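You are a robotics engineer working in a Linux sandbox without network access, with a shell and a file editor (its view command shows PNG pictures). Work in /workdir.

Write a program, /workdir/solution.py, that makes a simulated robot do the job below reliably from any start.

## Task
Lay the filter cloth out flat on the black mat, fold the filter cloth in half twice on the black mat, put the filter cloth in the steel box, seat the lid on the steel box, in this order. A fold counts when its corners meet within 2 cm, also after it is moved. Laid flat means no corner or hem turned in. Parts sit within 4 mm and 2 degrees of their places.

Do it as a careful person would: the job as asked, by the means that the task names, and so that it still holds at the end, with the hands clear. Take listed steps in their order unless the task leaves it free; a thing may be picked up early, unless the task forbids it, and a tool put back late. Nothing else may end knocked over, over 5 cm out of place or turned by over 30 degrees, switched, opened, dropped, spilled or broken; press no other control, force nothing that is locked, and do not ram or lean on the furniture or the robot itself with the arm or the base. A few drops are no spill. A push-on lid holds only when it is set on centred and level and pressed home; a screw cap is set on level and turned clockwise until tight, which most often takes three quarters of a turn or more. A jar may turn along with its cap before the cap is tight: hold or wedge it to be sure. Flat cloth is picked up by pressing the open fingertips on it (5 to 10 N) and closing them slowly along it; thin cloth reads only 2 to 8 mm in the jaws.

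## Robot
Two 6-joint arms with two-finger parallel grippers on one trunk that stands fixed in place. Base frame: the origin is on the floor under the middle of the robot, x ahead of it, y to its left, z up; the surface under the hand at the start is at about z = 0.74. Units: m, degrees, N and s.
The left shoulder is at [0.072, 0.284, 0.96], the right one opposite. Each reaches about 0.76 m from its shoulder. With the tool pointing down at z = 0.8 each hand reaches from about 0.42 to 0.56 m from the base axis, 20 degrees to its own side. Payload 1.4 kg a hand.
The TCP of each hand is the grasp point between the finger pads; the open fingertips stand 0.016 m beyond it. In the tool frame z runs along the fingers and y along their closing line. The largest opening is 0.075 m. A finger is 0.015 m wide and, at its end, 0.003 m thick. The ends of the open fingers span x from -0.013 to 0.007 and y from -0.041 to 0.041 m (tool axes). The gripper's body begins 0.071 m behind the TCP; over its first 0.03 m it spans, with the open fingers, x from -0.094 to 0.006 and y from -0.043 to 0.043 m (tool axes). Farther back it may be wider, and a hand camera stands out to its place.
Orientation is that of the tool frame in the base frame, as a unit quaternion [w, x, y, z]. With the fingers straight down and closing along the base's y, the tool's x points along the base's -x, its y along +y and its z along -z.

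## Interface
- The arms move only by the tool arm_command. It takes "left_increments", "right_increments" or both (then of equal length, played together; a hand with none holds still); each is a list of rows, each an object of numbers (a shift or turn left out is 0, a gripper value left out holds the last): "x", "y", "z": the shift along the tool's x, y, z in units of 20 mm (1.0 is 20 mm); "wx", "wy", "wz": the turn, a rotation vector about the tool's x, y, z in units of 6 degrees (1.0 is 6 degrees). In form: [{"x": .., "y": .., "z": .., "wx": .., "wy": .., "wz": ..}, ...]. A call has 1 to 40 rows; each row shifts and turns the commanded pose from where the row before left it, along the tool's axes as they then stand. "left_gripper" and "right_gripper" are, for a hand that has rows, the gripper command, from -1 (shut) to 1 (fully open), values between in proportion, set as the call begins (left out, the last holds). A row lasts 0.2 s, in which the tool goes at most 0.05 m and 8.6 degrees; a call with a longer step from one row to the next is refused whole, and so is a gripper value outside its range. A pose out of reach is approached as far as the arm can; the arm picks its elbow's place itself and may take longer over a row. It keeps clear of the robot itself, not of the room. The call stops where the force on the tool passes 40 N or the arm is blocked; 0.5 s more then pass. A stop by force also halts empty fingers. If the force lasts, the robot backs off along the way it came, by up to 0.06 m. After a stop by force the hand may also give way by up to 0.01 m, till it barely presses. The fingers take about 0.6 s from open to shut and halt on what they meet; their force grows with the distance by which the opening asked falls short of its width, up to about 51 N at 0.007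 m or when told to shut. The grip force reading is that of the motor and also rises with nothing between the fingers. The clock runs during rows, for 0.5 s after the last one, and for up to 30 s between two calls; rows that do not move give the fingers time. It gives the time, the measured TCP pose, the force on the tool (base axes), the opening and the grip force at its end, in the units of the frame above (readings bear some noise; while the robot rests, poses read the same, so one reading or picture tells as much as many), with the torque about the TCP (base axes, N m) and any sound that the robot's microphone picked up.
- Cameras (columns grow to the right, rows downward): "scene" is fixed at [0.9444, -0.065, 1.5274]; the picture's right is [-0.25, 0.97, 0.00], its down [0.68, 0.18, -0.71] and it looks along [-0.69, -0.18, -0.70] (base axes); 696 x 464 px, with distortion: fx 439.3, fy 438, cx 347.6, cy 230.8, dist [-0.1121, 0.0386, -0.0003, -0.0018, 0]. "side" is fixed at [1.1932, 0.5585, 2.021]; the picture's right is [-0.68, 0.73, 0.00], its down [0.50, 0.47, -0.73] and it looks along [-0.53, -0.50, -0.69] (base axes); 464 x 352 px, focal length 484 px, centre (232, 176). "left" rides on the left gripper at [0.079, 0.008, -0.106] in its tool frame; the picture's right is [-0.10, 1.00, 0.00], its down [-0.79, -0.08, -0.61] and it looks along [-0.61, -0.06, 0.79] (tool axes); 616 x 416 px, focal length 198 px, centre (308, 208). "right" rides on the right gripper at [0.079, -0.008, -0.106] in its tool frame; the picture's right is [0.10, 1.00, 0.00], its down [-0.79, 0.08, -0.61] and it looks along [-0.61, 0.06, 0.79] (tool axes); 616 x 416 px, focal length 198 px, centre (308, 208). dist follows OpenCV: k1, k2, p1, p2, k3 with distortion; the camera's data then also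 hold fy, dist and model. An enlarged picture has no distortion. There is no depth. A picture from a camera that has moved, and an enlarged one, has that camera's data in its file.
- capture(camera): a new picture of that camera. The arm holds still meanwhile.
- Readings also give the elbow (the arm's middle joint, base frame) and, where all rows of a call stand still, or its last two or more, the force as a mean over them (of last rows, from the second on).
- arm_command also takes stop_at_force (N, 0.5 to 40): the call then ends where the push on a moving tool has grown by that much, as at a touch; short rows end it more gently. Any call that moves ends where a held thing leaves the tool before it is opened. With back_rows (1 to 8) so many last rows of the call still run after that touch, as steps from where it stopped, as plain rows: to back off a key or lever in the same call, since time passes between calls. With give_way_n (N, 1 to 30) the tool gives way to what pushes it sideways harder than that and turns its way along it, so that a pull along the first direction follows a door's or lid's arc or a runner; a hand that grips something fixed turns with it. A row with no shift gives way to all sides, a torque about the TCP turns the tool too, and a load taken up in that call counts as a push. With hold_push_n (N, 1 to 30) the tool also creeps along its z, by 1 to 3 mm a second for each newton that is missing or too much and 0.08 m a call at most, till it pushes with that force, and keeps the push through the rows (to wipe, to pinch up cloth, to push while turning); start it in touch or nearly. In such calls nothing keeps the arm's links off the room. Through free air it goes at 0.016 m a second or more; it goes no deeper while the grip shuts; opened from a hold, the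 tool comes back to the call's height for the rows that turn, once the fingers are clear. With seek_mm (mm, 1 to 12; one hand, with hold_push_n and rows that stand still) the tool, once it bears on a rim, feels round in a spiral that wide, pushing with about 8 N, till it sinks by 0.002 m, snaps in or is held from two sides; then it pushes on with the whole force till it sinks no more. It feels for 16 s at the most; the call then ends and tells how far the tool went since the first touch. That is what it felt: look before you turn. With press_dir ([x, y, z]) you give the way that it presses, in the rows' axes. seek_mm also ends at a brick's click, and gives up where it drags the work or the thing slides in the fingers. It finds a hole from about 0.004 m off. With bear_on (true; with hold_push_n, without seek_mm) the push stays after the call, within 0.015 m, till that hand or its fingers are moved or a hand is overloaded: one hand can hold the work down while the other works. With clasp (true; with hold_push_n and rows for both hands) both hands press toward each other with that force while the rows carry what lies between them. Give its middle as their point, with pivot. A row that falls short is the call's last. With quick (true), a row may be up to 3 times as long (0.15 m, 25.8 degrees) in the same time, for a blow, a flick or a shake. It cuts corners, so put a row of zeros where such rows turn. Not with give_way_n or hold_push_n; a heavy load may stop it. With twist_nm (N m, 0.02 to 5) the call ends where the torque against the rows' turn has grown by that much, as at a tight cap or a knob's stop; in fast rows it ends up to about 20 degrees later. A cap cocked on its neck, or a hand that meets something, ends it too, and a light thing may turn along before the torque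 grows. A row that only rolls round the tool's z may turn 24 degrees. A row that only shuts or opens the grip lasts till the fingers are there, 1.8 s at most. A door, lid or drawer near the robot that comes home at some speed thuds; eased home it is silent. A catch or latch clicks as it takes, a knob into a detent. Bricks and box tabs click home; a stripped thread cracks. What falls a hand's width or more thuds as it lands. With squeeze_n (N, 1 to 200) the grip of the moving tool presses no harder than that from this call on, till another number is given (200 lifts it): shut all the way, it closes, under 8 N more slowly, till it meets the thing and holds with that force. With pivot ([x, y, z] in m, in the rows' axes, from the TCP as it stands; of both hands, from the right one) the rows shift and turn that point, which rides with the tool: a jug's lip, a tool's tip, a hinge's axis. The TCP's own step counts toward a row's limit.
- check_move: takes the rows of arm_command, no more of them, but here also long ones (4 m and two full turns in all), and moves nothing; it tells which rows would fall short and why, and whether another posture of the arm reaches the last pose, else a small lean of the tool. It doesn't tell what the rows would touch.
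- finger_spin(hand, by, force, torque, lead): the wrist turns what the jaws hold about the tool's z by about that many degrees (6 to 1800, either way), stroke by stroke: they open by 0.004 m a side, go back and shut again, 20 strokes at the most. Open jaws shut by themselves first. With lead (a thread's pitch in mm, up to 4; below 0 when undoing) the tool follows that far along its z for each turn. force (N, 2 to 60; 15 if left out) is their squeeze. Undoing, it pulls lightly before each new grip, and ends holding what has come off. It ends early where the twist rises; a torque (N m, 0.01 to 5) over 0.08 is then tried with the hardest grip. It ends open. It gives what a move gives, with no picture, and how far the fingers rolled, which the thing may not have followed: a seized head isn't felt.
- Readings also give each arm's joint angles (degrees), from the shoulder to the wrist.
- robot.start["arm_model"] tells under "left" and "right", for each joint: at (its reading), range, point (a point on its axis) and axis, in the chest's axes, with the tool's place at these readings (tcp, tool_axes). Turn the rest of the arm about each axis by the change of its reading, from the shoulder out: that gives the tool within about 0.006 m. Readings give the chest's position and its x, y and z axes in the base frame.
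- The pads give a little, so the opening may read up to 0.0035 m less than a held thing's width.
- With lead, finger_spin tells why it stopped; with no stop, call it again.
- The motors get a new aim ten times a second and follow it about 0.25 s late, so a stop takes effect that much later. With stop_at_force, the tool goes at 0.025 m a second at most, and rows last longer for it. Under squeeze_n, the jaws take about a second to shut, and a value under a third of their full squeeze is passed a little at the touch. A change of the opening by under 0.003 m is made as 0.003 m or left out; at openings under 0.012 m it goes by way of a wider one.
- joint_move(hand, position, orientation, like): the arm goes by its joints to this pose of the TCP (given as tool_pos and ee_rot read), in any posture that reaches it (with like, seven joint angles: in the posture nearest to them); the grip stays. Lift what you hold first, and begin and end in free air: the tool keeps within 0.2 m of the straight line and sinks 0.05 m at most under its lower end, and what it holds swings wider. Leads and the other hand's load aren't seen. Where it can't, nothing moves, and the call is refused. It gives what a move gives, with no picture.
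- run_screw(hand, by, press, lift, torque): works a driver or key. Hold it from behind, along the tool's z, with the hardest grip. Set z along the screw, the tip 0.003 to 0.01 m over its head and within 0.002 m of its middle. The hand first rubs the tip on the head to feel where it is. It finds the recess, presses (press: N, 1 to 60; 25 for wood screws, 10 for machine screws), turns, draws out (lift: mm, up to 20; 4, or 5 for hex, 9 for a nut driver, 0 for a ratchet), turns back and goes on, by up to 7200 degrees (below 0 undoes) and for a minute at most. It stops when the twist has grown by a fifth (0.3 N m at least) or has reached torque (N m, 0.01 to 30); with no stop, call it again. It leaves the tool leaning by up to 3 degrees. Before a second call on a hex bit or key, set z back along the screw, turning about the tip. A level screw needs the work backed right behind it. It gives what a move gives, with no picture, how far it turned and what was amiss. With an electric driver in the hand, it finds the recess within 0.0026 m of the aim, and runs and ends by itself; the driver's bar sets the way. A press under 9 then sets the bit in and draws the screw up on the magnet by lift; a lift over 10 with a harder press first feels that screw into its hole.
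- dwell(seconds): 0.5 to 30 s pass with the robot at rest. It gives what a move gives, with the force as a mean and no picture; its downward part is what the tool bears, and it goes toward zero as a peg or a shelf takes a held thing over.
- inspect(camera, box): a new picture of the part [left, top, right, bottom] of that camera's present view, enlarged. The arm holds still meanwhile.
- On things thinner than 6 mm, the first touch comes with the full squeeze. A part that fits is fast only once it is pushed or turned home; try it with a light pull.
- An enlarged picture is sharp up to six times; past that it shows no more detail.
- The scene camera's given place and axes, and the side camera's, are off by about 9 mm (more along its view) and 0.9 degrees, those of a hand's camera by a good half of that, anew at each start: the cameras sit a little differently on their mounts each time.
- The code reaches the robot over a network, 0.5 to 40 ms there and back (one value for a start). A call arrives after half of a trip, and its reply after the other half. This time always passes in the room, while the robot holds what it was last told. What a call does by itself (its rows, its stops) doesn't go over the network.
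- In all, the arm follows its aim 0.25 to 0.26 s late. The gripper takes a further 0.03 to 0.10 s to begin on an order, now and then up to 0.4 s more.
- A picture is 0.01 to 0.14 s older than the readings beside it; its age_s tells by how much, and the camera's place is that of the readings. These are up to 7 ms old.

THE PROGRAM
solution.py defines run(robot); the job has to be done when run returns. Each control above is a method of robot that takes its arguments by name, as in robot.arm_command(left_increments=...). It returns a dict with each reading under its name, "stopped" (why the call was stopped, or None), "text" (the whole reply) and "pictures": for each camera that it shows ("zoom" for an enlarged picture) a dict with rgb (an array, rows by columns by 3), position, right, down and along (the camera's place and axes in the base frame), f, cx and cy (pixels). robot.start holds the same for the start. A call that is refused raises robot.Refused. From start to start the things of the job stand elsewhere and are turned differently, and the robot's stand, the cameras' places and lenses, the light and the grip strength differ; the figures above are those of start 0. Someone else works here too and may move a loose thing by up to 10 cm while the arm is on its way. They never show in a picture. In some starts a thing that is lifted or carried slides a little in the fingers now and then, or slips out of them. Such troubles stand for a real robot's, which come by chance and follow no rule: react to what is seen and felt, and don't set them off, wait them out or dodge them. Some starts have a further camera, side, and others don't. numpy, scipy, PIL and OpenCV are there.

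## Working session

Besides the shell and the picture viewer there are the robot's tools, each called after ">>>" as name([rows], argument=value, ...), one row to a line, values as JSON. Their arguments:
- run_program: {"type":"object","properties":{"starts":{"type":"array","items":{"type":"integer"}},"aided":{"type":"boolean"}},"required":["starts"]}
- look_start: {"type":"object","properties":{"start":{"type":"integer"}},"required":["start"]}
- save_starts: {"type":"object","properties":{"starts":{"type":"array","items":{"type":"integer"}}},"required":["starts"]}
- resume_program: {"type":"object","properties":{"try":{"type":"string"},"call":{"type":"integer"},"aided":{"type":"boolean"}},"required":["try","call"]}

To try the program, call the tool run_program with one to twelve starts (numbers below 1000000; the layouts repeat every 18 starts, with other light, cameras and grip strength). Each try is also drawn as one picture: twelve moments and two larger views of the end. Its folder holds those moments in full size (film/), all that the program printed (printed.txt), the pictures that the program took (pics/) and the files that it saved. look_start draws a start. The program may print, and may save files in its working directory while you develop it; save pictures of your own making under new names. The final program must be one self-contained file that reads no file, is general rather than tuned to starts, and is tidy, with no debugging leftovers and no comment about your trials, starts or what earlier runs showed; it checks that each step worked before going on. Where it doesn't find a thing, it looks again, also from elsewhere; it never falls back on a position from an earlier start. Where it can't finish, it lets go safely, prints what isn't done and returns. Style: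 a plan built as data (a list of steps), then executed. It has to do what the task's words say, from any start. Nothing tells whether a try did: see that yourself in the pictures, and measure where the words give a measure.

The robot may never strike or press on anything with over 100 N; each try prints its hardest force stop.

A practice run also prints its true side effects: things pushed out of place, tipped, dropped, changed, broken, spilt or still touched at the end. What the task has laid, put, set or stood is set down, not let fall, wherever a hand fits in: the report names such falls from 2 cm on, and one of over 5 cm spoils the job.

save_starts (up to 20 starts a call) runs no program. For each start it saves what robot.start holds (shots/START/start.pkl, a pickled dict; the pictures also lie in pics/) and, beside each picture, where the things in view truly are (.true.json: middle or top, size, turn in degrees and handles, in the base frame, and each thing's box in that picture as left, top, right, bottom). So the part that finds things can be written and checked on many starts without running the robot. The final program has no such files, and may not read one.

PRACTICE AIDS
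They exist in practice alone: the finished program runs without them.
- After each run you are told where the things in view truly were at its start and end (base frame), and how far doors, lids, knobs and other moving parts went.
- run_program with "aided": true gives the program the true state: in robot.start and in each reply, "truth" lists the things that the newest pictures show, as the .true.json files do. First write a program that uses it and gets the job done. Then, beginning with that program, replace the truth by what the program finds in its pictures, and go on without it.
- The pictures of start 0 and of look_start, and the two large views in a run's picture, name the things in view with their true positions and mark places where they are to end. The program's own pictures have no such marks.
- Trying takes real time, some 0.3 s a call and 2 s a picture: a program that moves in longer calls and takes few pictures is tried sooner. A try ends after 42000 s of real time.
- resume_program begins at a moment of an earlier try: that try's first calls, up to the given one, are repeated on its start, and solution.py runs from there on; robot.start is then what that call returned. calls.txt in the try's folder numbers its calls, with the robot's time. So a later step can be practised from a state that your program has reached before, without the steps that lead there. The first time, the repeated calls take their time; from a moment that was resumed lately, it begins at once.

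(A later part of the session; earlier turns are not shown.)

```bash
cd /workdir && wc -l src/* && cat src/h_cloth_steps.py
```

```text
   146 src/a_geometry.py
   173 src/b_pictures.py
   167 src/c_survey.py
   374 src/d_motion.py
    53 src/e_setup.py
   155 src/f_cloth_vision.py
   167 src/f_steel_vision.py
   246 src/g_cloth_hands.py
   316 src/h_cloth_steps.py
    43 src/i_box.py
   199 src/j_lid.py
    96 src/y_job.py
    11 src/z_run.py
  2146 total


# ---------------------------------------------------------------- spreading

LAYING = ((0.3, 0.295, 85, -35), (0.2, 0.19, 70, -5), (0.11, 0.09, 45, 20), (0.05, 0.035, 20, 40), (0, 0.014, 0, 50))


class Site:
    """Where the cloth is to lie: its middle, and the way that leads from its near hem to its far one."""

    def __init__(self, middle, ahead):
        self.middle, self.ahead, self.left = np.array(middle), direction(ahead), left_of(direction(ahead))

    def xy(self, ahead, left=0.0):
        return self.middle + ahead * self.ahead + left * self.left


def choose_site(rig):
    near = max(-0.2, rig.left.foot[0] / 2 + rig.right.foot[0] / 2 + 0.245)
    return Site((near + CLOTH_SIDE / 2, 0.025), 0.0)


class Hold:
    """A corner in the jaws, and how the hand must turn to lay the cloth ahead of it on the site."""

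    def __init__(self, scoop, toward, site):
        self.scoop, self.hand, self.hem = scoop, scoop.hand, scoop.hem(toward)
        self.yaw = heading(toward) - self.hem + wrap(heading(-side_of(self.hand) * site.left) - heading(toward))
        self.flips = direction(heading(scoop.bisector) + self.yaw) @ site.ahead < 0

    def joints(self, tip, share, steep, bend, guess):
        """For the cloth turned so far to the site, falling away ahead so steeply and bent so at the fingertips."""
        over, bend = (np.pi - steep, -bend) if self.flips else (steep, bend)
        yaw = share * self.yaw
        return self.hand.reach(tip, self.scoop.carrying(self.hem, yaw, over, bend), guess,
                               np.r_[direction(self.hem + yaw), 0])

    def strain(self, site):
        """How far the wrist would fall short of keeping the hem untwisted."""
        lying = self.scoop.facing + self.yaw - self.flips * side_of(self.hand) * np.pi / 2
        hanging = lying + side_of(self.hand) * np.pi / 4
        rolls = [facing - self.hand.outward(site.xy(ahead, side_of(self.hand) * 0.14))
                 for facing, ahead in ((hanging, 0.2), (lying, -0.15))]
        return sum((max(abs(roll) - rad(112), 0) / rad(60)) ** 2 for roll in rolls)


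def best_pair(rig, site, corners, limit):
    """The cheapest scoops of two corners, by the left hand and the right, that keep the arms apart."""
    choices = [[(s.cost + min(Hold(s, other.xy - corner.xy, site).strain(site), 2.5), s)
                for s in scoop_options(hand, corner)]
               for hand, corner, other in zip(rig.hands, corners, corners[::-1])]
    pairs = sorted(((a + b, s, t) for a, s in choices[0] for b, t in choices[1]), key=lambda pair: pair[0])
    return next(((cost, [s, t]) for cost, s, t in pairs if cost < limit and gap_between(s.balls, t.balls) > 0.03),
                (np.inf, None))


def shunning(corner, shunned):
    return sum(cost for xy, cost in shunned if norm(corner.xy - xy) < 0.03)


def choose_hem(rig, site, outline, shunned):
    """Scoops for the two pointed places of the outline that most likely span a whole hem."""
    def corner_cost(corner):
        return min(corner.doubt, 12) / 4 + min(corner.blunt / 0.012, 1) + shunning(corner, shunned)

    pairs = [(corner_cost(a) + corner_cost(b) + abs(norm(a.xy - b.xy) - CLOTH_SIDE + 0.01) / 0.04
              + min(outline.bulge(a.xy, b.xy) / 0.03, 2), a, b)
             for a, b in permutations(outline.corners, 2)
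             if norm(a.xy - b.xy) > 0.18 and unit(a.xy - b.xy) @ site.left > -0.35]
    best = (np.inf, None)
    for cost, *corners in sorted(pairs, key=lambda pair: pair[0]):
        extra, scoops = best_pair(rig, site, corners, 2 * (best[0] - cost)) if cost < best[0] else (0, None)
        if scoops:
            best = (cost + extra / 2, scoops)
    note('hem cost', float(best[0]))
    return best[1]


def choose_corner(rig, outline, shunned):
    """A scoop, by the left hand if it can, of the place of the outline that is most likely a corner."""
    options = [(min(corner.doubt, 30) / 3 + scoop.cost + 4 * (hand is rig.right) + 2 * shunning(corner, shunned), scoop)
               for corner in outline.corners for hand in rig.hands for scoop in scoop_options(hand, corner)[:1]]
    return [min(options, key=lambda option: option[0])[1]] if options else None


def trail_out(rig, site, hand):
    """Hang the cloth by one corner and trail it over the mat, which brings its other corners out."""
    side = side_of(hand)
    start, end = site.xy(0.14, 0.02 - 0.17 * side), site.xy(-0.11, 0.03 + 0.16 * side)
    facing = hand.outward(site.middle)
    rise = [upright(hand, at((hand.tip[:2] + start) / 2, 0.28)), upright(hand, at(start, 0.46), facing)]
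    fall = [upright(hand, at(start + share * (end - start), height), facing)
            for share, height in ((0.14, 0.39), (0.8, 0.09), (1, 0.012))]
    if rig.line({hand: rise}, speed=0.25) and rig.line({hand: fall}, speed=0.18):
        let_go(rig, [hand], 0.03)


def hang_and_lay(rig, site, scoops):
    """Lift the cloth by two places, draw it taut, and lay it out by drawing it toward the robot."""
    left, right = rig.hands
    holds = [Hold(s, t.xy - s.xy, site) for s, t in (scoops, scoops[::-1])]
    middle, across = (left.tip + right.tip)[:2] / 2, (left.tip - right.tip)[:2]
    swing, span = wrap(heading(site.left) - heading(across)), norm(across)
    front = 0.01 - CLOTH_SIDE / 2
    top = site.xy(front + 0.34)

    def lead(stops, **options):
        routes = {hand: [hand.q] for hand in rig.hands}
        for xy, width, height, share, steep, bend in stops:
            way = direction(heading(across) + share * swing)
            for hold in holds:
                tip = at(xy + side_of(hold.hand) * width / 2 * way, height)
                routes[hold.hand].append(hold.joints(tip, share, steep(hold), bend(hold), routes[hold.hand][-1]))
        if not rig.line({hand: route[1:] for hand, route in routes.items()}, **options):
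            raise Failed('a corner was lost on the way')

    def rising(share):
        return (lambda hold: np.pi / 2 * (2 - share if hold.flips else share),
                lambda hold: (1 - share) * np.pi / 2 * (-1 if hold.flips else 1) - share * rad(45))

    def fixed(steep, bend):
        return lambda hold: rad(steep), lambda hold: rad(bend)

    lead([(middle + share ** 2 * (top - middle), max(0.96 * span, share * 0.2), 0.02 + 0.32 * share ** 0.7, share,
           *rising(share ** 0.6)) for share in (0.1, 0.25, 0.5, 0.75, 1)], speed=0.22)
    for _ in range(8):
        span = norm(left.tip - right.tip)
        lead([(top, span + 0.03, 0.34, 1, *rising(1))], speed=0.05)
        if norm(left.tip - right.tip) < span + 0.018:
            break
    span = norm(left.tip - right.tip)
    note('taut', float(span), 'flips', [h.flips for h in holds], [round(np.degrees(h.yaw)) for h in holds])
    aside = np.array([max(-0.13 - site.xy(front)[0], 0.02), 0.035]) * (span > CLOTH_SIDE + 0.035)
    lead([(site.xy(front + ahead) + aside * (1 - ahead / 0.3), span + 0.008, height, 1, *fixed(steep, bend))
          for ahead, height, steep, bend in LAYING], speed=0.16)
    stage('laid', scoops)


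def flaw(outline, site):
    """How far the outline is from the whole square lying on the mat; under 1, no corner or hem is turned in."""
    quad = outline.quad(site.ahead)
    if quad is None:
        return np.inf
    sides = [(a.xy, b.xy) for a, b in zip(quad, quad[1:] + quad[:1])]
    note('quad', 'sides', np.array([norm(a - b) for a, b in sides]), 'bulge', np.array([outline.bulge(a, b, 0.03) for a, b in sides]), 'blunt', np.array([c.blunt for c in quad]), 'angle', [round(np.degrees(c.angle)) for c in quad])
    return max([(1 - outline.area / CLOTH_SIDE ** 2) / 0.04]
               + [max(c.blunt / 0.009, (np.abs(c.xy) - MAT_HALF).max() / 0.008) for c in quad]
               + [max((CLOTH_SIDE - norm(a - b)) / 0.016, outline.bulge(a, b, 0.03) / 0.012) for a, b in sides])


def lies_flat(job):
    return flaw(job.cloth, job.site) < min(0.8 + 0.1 * job.tries[spread_cloth], 1.5)


def spread_cloth(job):
    """One round of spreading: lay the cloth out by a hem or, where none shows, trail it out by a corner."""
    rig, site, outline = job.rig, job.site, job.cloth
    if not len(outline.points):
        raise Failed('the cloth is not in view')
    heap = outline.area < 0.035 and np.ptp(outline.points, axis=0).max() < 0.27 or outline.middle[1] > 0.2
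    stuck = job.lays >= 3 and outline.area < 0.9 * CLOTH_SIDE ** 2
    scoops = (not heap and not stuck and choose_hem(rig, site, outline, job.shunned)
              or choose_corner(rig, outline, job.shunned))
    if not scoops or job.misses >= 3:
        hand, job.shunned, job.lays, job.misses = pinch_anywhere(rig, outline), [], 0, 0
        return hand and trail_out(rig, site, hand)
    made = take(rig, scoops, 0.035)
    if not made:
        job.shunned, job.misses = job.shunned + [(scoop.xy, 3.0) for scoop in scoops], job.misses + 1
    elif len(made) == 2:
        job.shunned, job.lays, job.misses = [], job.lays + 1, 0
        hang_and_lay(rig, site, made)
        job.shunned = [(hand.tip[:2], 1.0) for hand in rig.hands]
        let_go(rig, rig.hands)
    else:
        trail_out(rig, site, made[0].hand)
        job.shunned, job.lays, job.misses = [], 0, 0


# ---------------------------------------------------------------- folding

End = namedtuple('End', 'xy inward')
TRAILING = ((0.215, 0.178, 0), (0.165, 0.15, 5), (0.11, 0.105, 20), (0.06, 0.055, 35), (0.025, 0.025, 45), (0, 0.012, 50))


def line_ends(job, along, layers):
    """The two ends of the printed line that halves the cloth and runs about that way, the one behind first."""
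    middle, _, angle = cv2.minAreaRect(np.float32(job.cloth.points))
    along = direction(heading(along) + wrap(rad(angle) - heading(along), np.pi / 2))
    half = np.ptp(job.cloth.points @ along) / 2
    places = [printed_line(job.views, middle - half * way, way, (0.02, 0.06), (2 * layers - 1) * LAYER, 0.025)
              for way in (along, -along)]
    if any(xy is None for xy in places):
        raise Failed('the line to fold on does not show')
    along = unit(places[1] - places[0])
    return [End(job.cloth.crossing(xy, along), way) for xy, way in zip(places, (along, -along))]


class Line:
    """The cloth's fold line, drawn taut between two hands."""

    def __init__(self, grips):
        self.grips = grips
        self.middle, across = (grips[0].pinch + grips[1].pinch) / 2, grips[0].pinch - grips[1].pinch
        self.span, self.heading = norm(across), heading(across)

    def routes(self, stops, way):
        """Joint angles for stops (middle, height, share of the turn, trailing angle) that leave the line square to way."""
        turned = wrap(heading(way) + np.pi / 2 - self.heading, np.pi)
        routes = {grip.hand: [grip.q] for grip in self.grips}
        for xy, height, share, trailing in stops:
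            along = direction(self.heading + share * turned)
            for grip, side in zip(self.grips, (1, -1)):
                axes = tipped(way, rad(trailing)) @ about_z(share * turned) @ grip.leaning(1)
                tip = at(xy + side * self.span / 2 * along, height)
                routes[grip.hand].append(grip.hand.reach(tip, axes, routes[grip.hand][-1]))
        return {hand: route[1:] for hand, route in routes.items()}

    def lead(self, rig, stops, way, speed):
        if not rig.line(self.routes(stops, way), speed) or min(grip.hand.width for grip in self.grips) < HOLDING:
            raise Failed('the cloth was lost on the way')

    def hang(self, rig, xy, height, way):
        """Lift the line until both halves hang from it, bring it over this place and draw it taut."""
        self.lead(rig, [(self.middle + share * (xy - self.middle), rise * height, share, 0)
                        for share, rise in ((0, 0.4), (0.1, 0.8), (0.4, 1), (1, 1))], way, 0.16)
        self.span += 0.02
        self.lead(rig, [(xy, height, 1, 0)], way, 0.05)
        note('  span', np.array([self.span - 0.02, norm(self.grips[0].hand.tip - self.grips[1].hand.tip)]))
        self.span = norm(self.grips[0].hand.tip - self.grips[1].hand.tip) + 0.004
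        stage('hanging', self.grips, 0.17)

    def trail(self, rig, end, way, path):
        """Draw the hanging cloth that way and down, until it lies behind the line."""
        self.lead(rig, [(end - back * way, height, 1, trailing) for back, height, trailing in path], way, 0.12)
        stage('laid', self.grips, 0.17)

    def fold(self, rig, middle, way):
        end = middle + CLOTH_SIDE / 4 * way
        self.hang(rig, end - TRAILING[0][0] * way, TRAILING[0][1], way)
        self.trail(rig, end, way, TRAILING[1:])


def take_line(rig, ends, layers, kind, swing=0, facing=0.0):
    """Take the line by these ends, with the left hand and the right."""
    plans = [(s.cost + t.cost + max(0.03 - gap_between(s.balls, t.balls), 0) / 0.005
              + wrap(s.facing - facing) ** 2 + wrap(t.facing - facing) ** 2, s, t)
             for s in scoop_options(rig.left, ends[0], layers, (0,), (swing,), kind)
             for t in scoop_options(rig.right, ends[1], layers, (0,), (swing,), kind)]
    grips = plans and take(rig, list(min(plans, key=lambda plan: plan[0])[1:]), 0.015)
    if not grips:
        raise Failed('the cloth cannot be taken')
    return Line(grips)


def fold_once(job):
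    rig, site = job.rig, job.site
    line = take_line(rig, line_ends(job, -site.left, 1), 1, LinePinch, 90, -np.pi / 2)
    line.fold(rig, np.maximum(site.xy(-0.02, 0.01), -0.025), direction(rad(-115)))
    let_go(rig, rig.hands)


FOLD_ARC = ((0.03, 0.09), (0.11, 0.22), (0.3, 0.35), (0.5, 0.39), (0.68, 0.33), (0.83, 0.2), (0.95, 0.06), (1, 0))


def fold_route(scoop, other, goal, arc=FOLD_ARC):
    """Joint angles that carry a scooped corner over onto the goal, and how badly the arm manages that."""
    hand, hem = scoop.hand, scoop.hem(other.xy - scoop.xy)
    along = direction(hem)
    held = scoop.pinch - scoop.xy - 0.004 * scoop.inward
    start, end = scoop.xy + held, goal - held + 2 * (held @ along) * along
    route, strain = [scoop.q], 0.0
    for share, rise in arc:
        tip = at(start + share * (end - start), 0.015 + rise * norm(end - start))
        over = np.pi - 2 * np.arctan2(rise, share)
        axes = scoop.carrying(hem, 0, over, np.pi / 2 - over * 135 / 180)
        route.append(hand.reach(tip, axes, route[-1], np.r_[along, 0]))
        place, actual = hand.pose(route[-1])
        strain = max(strain, norm(place - tip) / 0.002 + norm((axes.T - actual.T) @ np.r_[along, 0]) / 0.3)
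    return route[1:], strain + norm(turn_vector(axes.T @ actual)) / rad(30)


def plan_fold(rig, corners, goals):
    """The cost and the scoops, by the left hand and the right, that best carry the corners onto the goals."""
    choices = []
    for hand, corner, other, goal in zip(rig.hands, corners, corners[::-1], goals):
        choices.append([])
        for scoop in scoop_options(hand, corner, 2, (0, 24), (0, 15, -15))[:6]:
            route, strain = fold_route(scoop, other, goal, FOLD_ARC[1::2])
            stops = np.array([scoop.pose(HOVER), scoop.q] + route)
            between = interp1d(range(len(stops)), stops, axis=0)(np.linspace(0, len(stops) - 1, 2 * len(stops) - 1))
            choices[-1].append((scoop.cost + strain, scoop, [hand.balls(q) for q in between]))
    plans = [(a + b + max(0.03 - min(map(gap_between, left_balls, right_balls)), 0) / 0.005, [s, t])
             for a, s, left_balls in choices[0] for b, t, right_balls in choices[1]]
    return min(plans, key=lambda plan: plan[0], default=(np.inf, None))


def fold_again(job):
    pass


def has_shape(outline, short, long):
    """Whether the outline fills a rectangle with these sides; a flap that is off makes it wider or leaves it gaps."""
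    if not len(outline.points):
        return False
    sides = sorted(cv2.minAreaRect(np.float32(outline.points))[1])
    note('shape', np.array(sides), 'fill', outline.area / (short * long))
    return sides[0] < short + VARIANT['wide'] and sides[1] < long + VARIANT['long'] and outline.area > VARIANT['fill'] * short * long


def folded_once(job):
    return has_shape(job.cloth, CLOTH_SIDE / 2, CLOTH_SIDE) and job.cloth.quad(job.site.ahead) is not None


def folded_twice(job):
    return has_shape(job.cloth, CLOTH_SIDE / 2, CLOTH_SIDE / 2)
```

```bash
cd /workdir && cat src/g_cloth_hands.py src/i_box.py
```

```text
# ---------------------------------------------------------------- handling the cloth

CLOTH_SIDE = 0.318
LAYER = 0.002
SCOOP_OPENINGS = {1: 0.034, 2: 0.038, 4: 0.046}
SCOOP_STEPS = {1: 0.0013, 2: 0.003, 4: 0.006}
SCOOP_MARGIN = 0.006
SCOOP_DEPTH = 0.02
JAW_SPEED = 0.026
PRESS_FORCE = 2.0
HOVER = 0.09
HOLDING = 0.0011


def side_of(hand):
    return 1 if hand.name == 'left' else -1


def upright(hand, tip, facing=None, tilt=0.0):
    """Joint angles for this place with the fingers pointing down as nearly as they can, facing so or as now."""
    way = hand.outward(tip)
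    roll = np.clip(hand.q[5] if facing is None else facing - way, JOINT_LOW[5], JOINT_HIGH[5])
    guess = np.r_[hand.joints(tip, grip_axes(way, tilt))[:5], roll]
    return hand.reach(tip, grip_axes(way + roll, tilt, way), guess, np.r_[left_of(direction(way)), 0])


def watch_pose(hand, xy):
    """A pose high by the shoulder from which the hand's camera sees this place clear of the fingers."""
    way, far = hand.outward(xy), norm(xy - hand.foot[:2])
    tilt = np.clip(np.arctan2(far - 0.13, 0.45) - rad(8), rad(12), rad(45))
    return upright(hand, at(hand.foot[:2] + 0.24 * direction(way), 0.33), way, tilt)


def park_pose(hand):
    """A pose off to the arm's own side, out of the other's way and of the cameras' view."""
    way = hand.outward((0, 0)) / 4 + side_of(hand) * rad(55)
    return upright(hand, at(hand.foot[:2] + 0.27 * direction(way), 0.3), way, rad(20))


def tipped(toward, angle):
    """The turn that tips this level direction downward."""
    return turn(np.r_[left_of(toward), 0] * angle)


class Scoop:
    """A grasp in which one finger holds the cloth down and the other sweeps a corner over the mat up against it."""

    press = 3.0

    def __init__(self, hand, xy, bisector, layers, swing, side, least_tilt, steeper=1.0):
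        self.hand, self.xy, self.bisector, self.layers = hand, xy, bisector, layers
        self.style, self.opening = (swing, side, least_tilt), SCOOP_OPENINGS[layers]
        self.inward = direction(heading(bisector) + swing)
        self.facing = hand.outward(xy) + wrap(heading(self.inward) + side * np.pi / 2 - hand.outward(xy))
        self.step = SCOOP_STEPS[layers] * steeper
        for self.tilt in np.arange(least_tilt, rad(47), rad(2)):
            self.place()
            self.axes = grip_axes(self.facing, self.tilt)
            self.q = hand.joints(at(self.middle), self.leaning(0))
            self.possible = hand.can_take(self.q)
            if self.possible:
                break
        fingers = hand.fingers(self.q, self.opening)
        self.possible = self.possible and all(thing.gaps(fingers).min() > 0.004 for thing in hand.obstacles.values())
        self.balls = hand.balls(self.q)
        self.cost = (self.tilt / rad(30)) ** 2 + (swing / rad(25)) ** 2

    def place(self):
        """Set where the open fingers come down, and where they meet."""
        heel = min(self.tilt / rad(12), 1) * 0.005 * direction(self.facing)
        self.middle = (self.xy + heel + self.inward * (self.opening / 2 - SCOOP_MARGIN)
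                       + self.opening / 2 * (self.bisector - self.inward * (self.inward @ self.bisector)))
        self.pinch = self.middle + self.opening / 2 * self.inward

    def leaning(self, shut):
        """Axes that keep the outer finger on the mat and the inner one on the cloth when the jaws are so far shut."""
        return tipped(self.inward, -self.step / max((1 - shut) * self.opening, 0.014)) @ self.axes

    def pose(self, height, xy=None, shut=0.0):
        tip = at(self.middle if xy is None else xy, height + 0.005 * np.sin(self.tilt) + self.step / 2)
        return self.hand.reach(tip, self.leaning(shut), self.q, self.axes[:, 1])

    def sighted(self, view, within):
        """Where a view from close by shows the place to be taken; None if it is not there."""
        outline = cloth_outline([view])
        if not len(outline.points):
            return None
        corners = [corner.xy for corner in outline.corners if corner.inward @ self.bisector > 0.3]
        places = sorted(corners, key=lambda xy: norm(xy - self.xy)) + [outline.points[outline.nearest(self.xy)]]
        return next((xy for xy in places if norm(xy - self.xy) < within), None)

    def aimed(self, view, within, steeper):
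        xy = self.sighted(view, within)
        return None if xy is None else type(self)(self.hand, xy, self.bisector, self.layers, *self.style, steeper)

    def miss(self):
        return self.hand.tip[:2] - self.middle

    def amiss(self, rig):
        return not -0.007 < self.miss() @ self.inward < 0.004 or norm(self.miss()) > 0.008

    def hem(self, toward):
        """The heading of the corner's hem that runs more nearly that way."""
        angle = wrap(heading(toward) - heading(self.bisector))
        return heading(toward) - angle + np.copysign(np.pi / 4, angle)

    def carrying(self, hem, yaw, over, bend):
        """Axes that keep a line of this heading level, the cloth yawed, turned over about it and bent at the tips."""
        body = left_of(direction(hem)) * np.sign(left_of(direction(hem)) @ self.bisector)
        return about_z(yaw) @ tipped(body, over) @ tipped(self.inward, bend - np.pi / 2) @ self.axes


class LineScoop(Scoop):
    """A scoop of the cloth's edge where a printed line ends, the bisector running along that line."""

    between = (-0.008, 0.012)

    def sighted(self, view, within):
        outline = cloth_outline([view])
        xy = outline.crossing(self.xy, self.bisector) if len(outline.points) else None
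        return xy if xy is not None and norm(xy - self.xy) < within else None

    def amiss(self, rig):
        """Whether the fingertips, where they have come down, are off the edge or off the line between them."""
        across, tip = left_of(self.bisector), self.hand.tip
        view = rig.glance(self.hand)
        line = printed_line([view], tip[:2], self.bisector, self.between, tip[2] - MAT_Z + (self.layers - 1) * LAYER, 0.009)
        note('   line', self.hand.name[0], None if line is None else np.array([(line - self.xy) @ across, (tip[:2] - line) @ across]))
        if line is not None:
            self.xy = self.xy + ((line - self.xy) @ across) * across
            self.place()
        return not -0.007 < self.miss() @ self.bisector < 0.004 or abs(self.miss() @ across) > 0.0015


class LinePinch(LineScoop):
    """A grasp in which both fingers press on the cloth, either side of a printed line, and gather it up between them."""

    press, between = 7.0, (0.0, 0.02)

    def place(self):
        self.middle = self.pinch = self.xy + 0.018 * self.bisector
        self.step = 0.0


def scoop_options(hand, corner, layers=1, tilts=(0,), swings=(0, 15, -15, 30, -30), kind=Scoop):
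    """The scoops of this corner that the hand can make, the easiest first."""
    options = [kind(hand, corner.xy, corner.inward, layers, rad(swing), side, rad(tilt))
               for swing in swings for side in (1, -1) for tilt in tilts]
    return sorted((scoop for scoop in options if scoop.possible), key=lambda scoop: scoop.cost)


def touch_down(rig, scoops):
    """Set the open fingertips on their places, again where they miss."""
    rig.line({s.hand: [s.pose(0.024)] for s in scoops}, rows=3)
    astray, leads = scoops, dict.fromkeys(scoops, 0.0)
    for left in range(3 if isinstance(scoops[0], LineScoop) else 1, -1, -1):
        rig.line({s.hand: [s.pose(0.009, s.middle + leads[s])] for s in astray}, rows=2)
        rig.line({s.hand: [s.pose(-0.003, s.middle + leads[s])] for s in astray}, speed=0.03,
                 loads={s.hand: s.hand.bearing(-s.press * UP) for s in astray})
        note(' miss', *[np.array([s.miss() @ s.bisector, s.miss() @ left_of(s.bisector)]) for s in astray])
        astray = [s for s in astray if s.amiss(rig)]
        if not left or not astray:
            break
        leads = {s: leads[s] - 0.7 * s.miss() for s in astray}
        rig.line({s.hand: [s.pose(0.02, s.middle + leads[s])] for s in astray}, rows=2)


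def sweep(rig, scoops):
    """Shut the jaws slowly while each hand follows the place where its fingers are to meet."""
    closed = JAW_SPEED * ROW_TIME * np.arange(1, max(s.opening for s in scoops) / JAW_SPEED / ROW_TIME + 1)
    paths = {s.hand: [s.pose(-0.003, s.hand.tip[:2] + shut * (s.pinch - s.hand.tip[:2]), shut)
                      for shut in np.minimum(closed / s.opening, 1)] for s in scoops}
    rig.play(paths, openings=dict.fromkeys(paths, 0.0), loads={hand: hand.load for hand in paths}, squeeze_n=30)
    if max(hand.width for hand in paths) > 0.006:
        rig.rest(0.5)
    note('  swept', *[f'w{s.hand.width * 1e4:.0f} lag {(s.pinch - s.hand.tip[:2]) @ s.inward * 1e3:.0f} z{(s.hand.tip[2] - MAT_Z) * 1e3:.1f}' for s in scoops])
    for scoop in scoops:
        scoop.pinch = scoop.hand.tip[:2]
    rig.line({s.hand: [s.pose(0.012, s.pinch, 1)] for s in scoops}, speed=0.1)


def take(rig, scoops, within=0.025):
    """Look closely, set the open fingers down and sweep the cloth up; the scoops as made, or None."""
    made = {scoop.hand: scoop for scoop in scoops}
    idle = {hand: park_pose(hand) for hand in rig.hands if hand not in made}
    for tried, steeper in enumerate((1.0, 1.4, 0.7)):
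        if not rig.travel({s.hand: s.pose(HOVER) for s in scoops} | idle, openings={s.hand: s.opening for s in scoops}):
            return None
        idle = {}
        scoops = [s.aimed(rig.look(s.hand.name), within + 0.01 * tried, steeper * VARIANT['step'](s)) for s in scoops]
        if None in scoops:
            note('aim failed')
            return None
        made.update({s.hand: s for s in scoops})
        touch_down(rig, scoops)
        note(*[f'press {s.hand.name[0]} {(s.xy * 1e3).round()} in {np.degrees(heading(s.inward)):.0f} face {np.degrees(s.facing):.0f} tilt {np.degrees(s.tilt):.0f} z{(s.hand.tip[2] - MAT_Z) * 1e3:.0f} off {s.miss() @ s.bisector * 1e3:.0f},{s.miss() @ left_of(s.bisector) * 1e3:.0f} F{s.hand.force[2]:.0f} step {s.step * 1e3:.1f} |' for s in scoops])
        sweep(rig, scoops)
        stage('held', scoops)
        scoops = [s for s in scoops if s.hand.width < HOLDING]
        if not scoops:
            return list(made.values())
        rig.line({s.hand: [s.pose(0.008, s.xy + SCOOP_DEPTH * s.bisector, 1)] for s in scoops}, speed=0.05)
        let_go(rig, [scoop.hand for scoop in scoops])
    return None


def let_go(rig, hands, opening=0.018):
    """Open the fingers a little and draw them back off the cloth."""
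    rig.grip(dict.fromkeys(hands, opening), rows=2)
    routes = {}
    for hand in hands:
        tip, axes = hand.pose()
        routes[hand] = [hand.reach(tip - back * axes[:, 2] + up * UP, axes, hand.q)
                        for back, up in ((0.024, 0.006), (0.04, 0.03))]
    rig.line(routes, speed=0.12)


def pinch_anywhere(rig, outline):
    """Pinch the cloth up where it is deepest and a hand gets at it; that hand, or None."""
    depth = cv2.distanceTransform(np.uint8(outline.mask), cv2.DIST_L2, 3)[::12, ::12]
    cells = np.argwhere(depth > 8)
    for xy in TABLE_GRID.place(12 * cells[np.argsort(-depth[tuple(cells.T)])])[:80]:
        hand = min(rig.hands, key=lambda hand: norm(xy - hand.foot[:2]))
        low, high = (upright(hand, at(xy, height), hand.outward(xy)) for height in (0.002, 0.12))
        clear = all(thing.gaps(hand.fingers(low, 0.04)).min() > 0.006 for thing in rig.obstacles.values())
        if clear and not rig.obstacles['lid'].outside(xy) < 0 and norm(hand.pose(low)[0] - at(xy)) < 0.006:
            rig.travel({hand: high, rig.other(hand): park_pose(rig.other(hand))}, openings={hand: 0.04})
            rig.line({hand: [upright(hand, at(xy, 0.03))]}, speed=0.12)
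            rig.line({hand: [low]}, speed=0.03, loads={hand: hand.bearing(-PRESS_FORCE * UP, low)})
            rig.grip({hand: 0.0}, rows=9, squeeze_n=30)
            rig.line({hand: [high]}, speed=0.12)
            return hand if hand.width > HOLDING else None
    return None


def put_down(rig):
    """Lower whatever the hands still hold to just over the mat, and let it go."""
    for hand in rig.hands:
        if hand.opening == 0 and hand.width > HOLDING and hand.tip[2] > MAT_Z + 0.04:
            side = side_of(hand)
            place = np.clip(hand.tip[:2] * [1, side], [-0.12, 0.08], [0.05, 0.14]) * [1, side]
            rig.line({hand: [upright(hand, at(place, 0.015))]}, speed=0.15)
        if hand.opening == 0:
            let_go(rig, [hand], 0.03)


# ---------------------------------------------------------------- into the box

BOX_TRAILING = ((0.145, 0.172, 0), (0.115, 0.15, 5), (0.065, 0.112, 15), (0.02, 0.065, 25), (0.003, 0.03, 25), (0, 0.018, 20))


def box_cloth(job):
    """Take the folded cloth by the ends of its fold, and trail it into the box."""
    rig, box, line = job.rig, job.box, job.line
    way = direction(np.pi + box.yaw)
    if VARIANT['regrip'] == 1:
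        poses = {hand: hand.pose(q) for hand, q in job.held.items()}
        rig.travel({hand: hand.reach(tip - 0.05 * axes[:, 2] + 0.02 * UP, axes, job.held[hand]) for hand, (tip, axes) in poses.items()}, openings=dict.fromkeys(rig.hands, 0.03))
        rig.line({hand: [hand.reach(tip - back * axes[:, 2] - 0.004 * UP, axes, job.held[hand]) for back in (0.02, -0.003)] for hand, (tip, axes) in poses.items()}, speed=0.06)
        rig.settle(rig.hands)
        stage('regrip', line.grips)
        rig.grip(dict.fromkeys(rig.hands, 0.0), rows=7, squeeze_n=30)
        stage('held', line.grips)
    elif VARIANT['regrip'] == 2:
        points = job.cloth.points
        back = np.percentile(points @ way, 90) - 0.009
        middle = job.cloth.middle + (back - job.cloth.middle @ way) * way
        ends = [End(job.cloth.crossing(middle - 0.08 * inward, inward), inward) for inward in (left_of(way), -left_of(way))]
        line = take_line(rig, ends, 4, Scoop)
    if VARIANT['regrip'] < 2:
        line.middle = (rig.left.tip + rig.right.tip)[:2] / 2
        line.span -= 0.004
    end = box.middle + 0.075 * way
    line.hang(rig, end - BOX_TRAILING[0][0] * way, 0.235, way)
    line.trail(rig, end, way, BOX_TRAILING)
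    let_go(rig, rig.hands, 0.016)
    rig.line({hand: [upright(hand, np.r_[hand.tip[:2], MAT_Z + 0.13])] for hand in rig.hands})


def boxed(job):
    """Whether the cloth shows in the box's opening, and nowhere outside it."""
    grid = Grid(job.box.middle - 0.2, job.box.middle + 0.2, 0.002)
    beyond = job.box.outside(grid.xy)
    shown = [grid.draw(view, cloth_pixels(view) & ~view.hidden, MAT_Z + BOX_RIM) > 0.5 for view in job.views]
    inside, outside = ([(cloth & part).sum() * grid.step ** 2 for cloth in shown] for part in (beyond < 0, beyond > 0.005))
    note('boxed', np.array(inside) * 10, np.array(outside) * 10)
    return max(inside) > 0.008 and sorted(outside)[-2] < 0.0004
```

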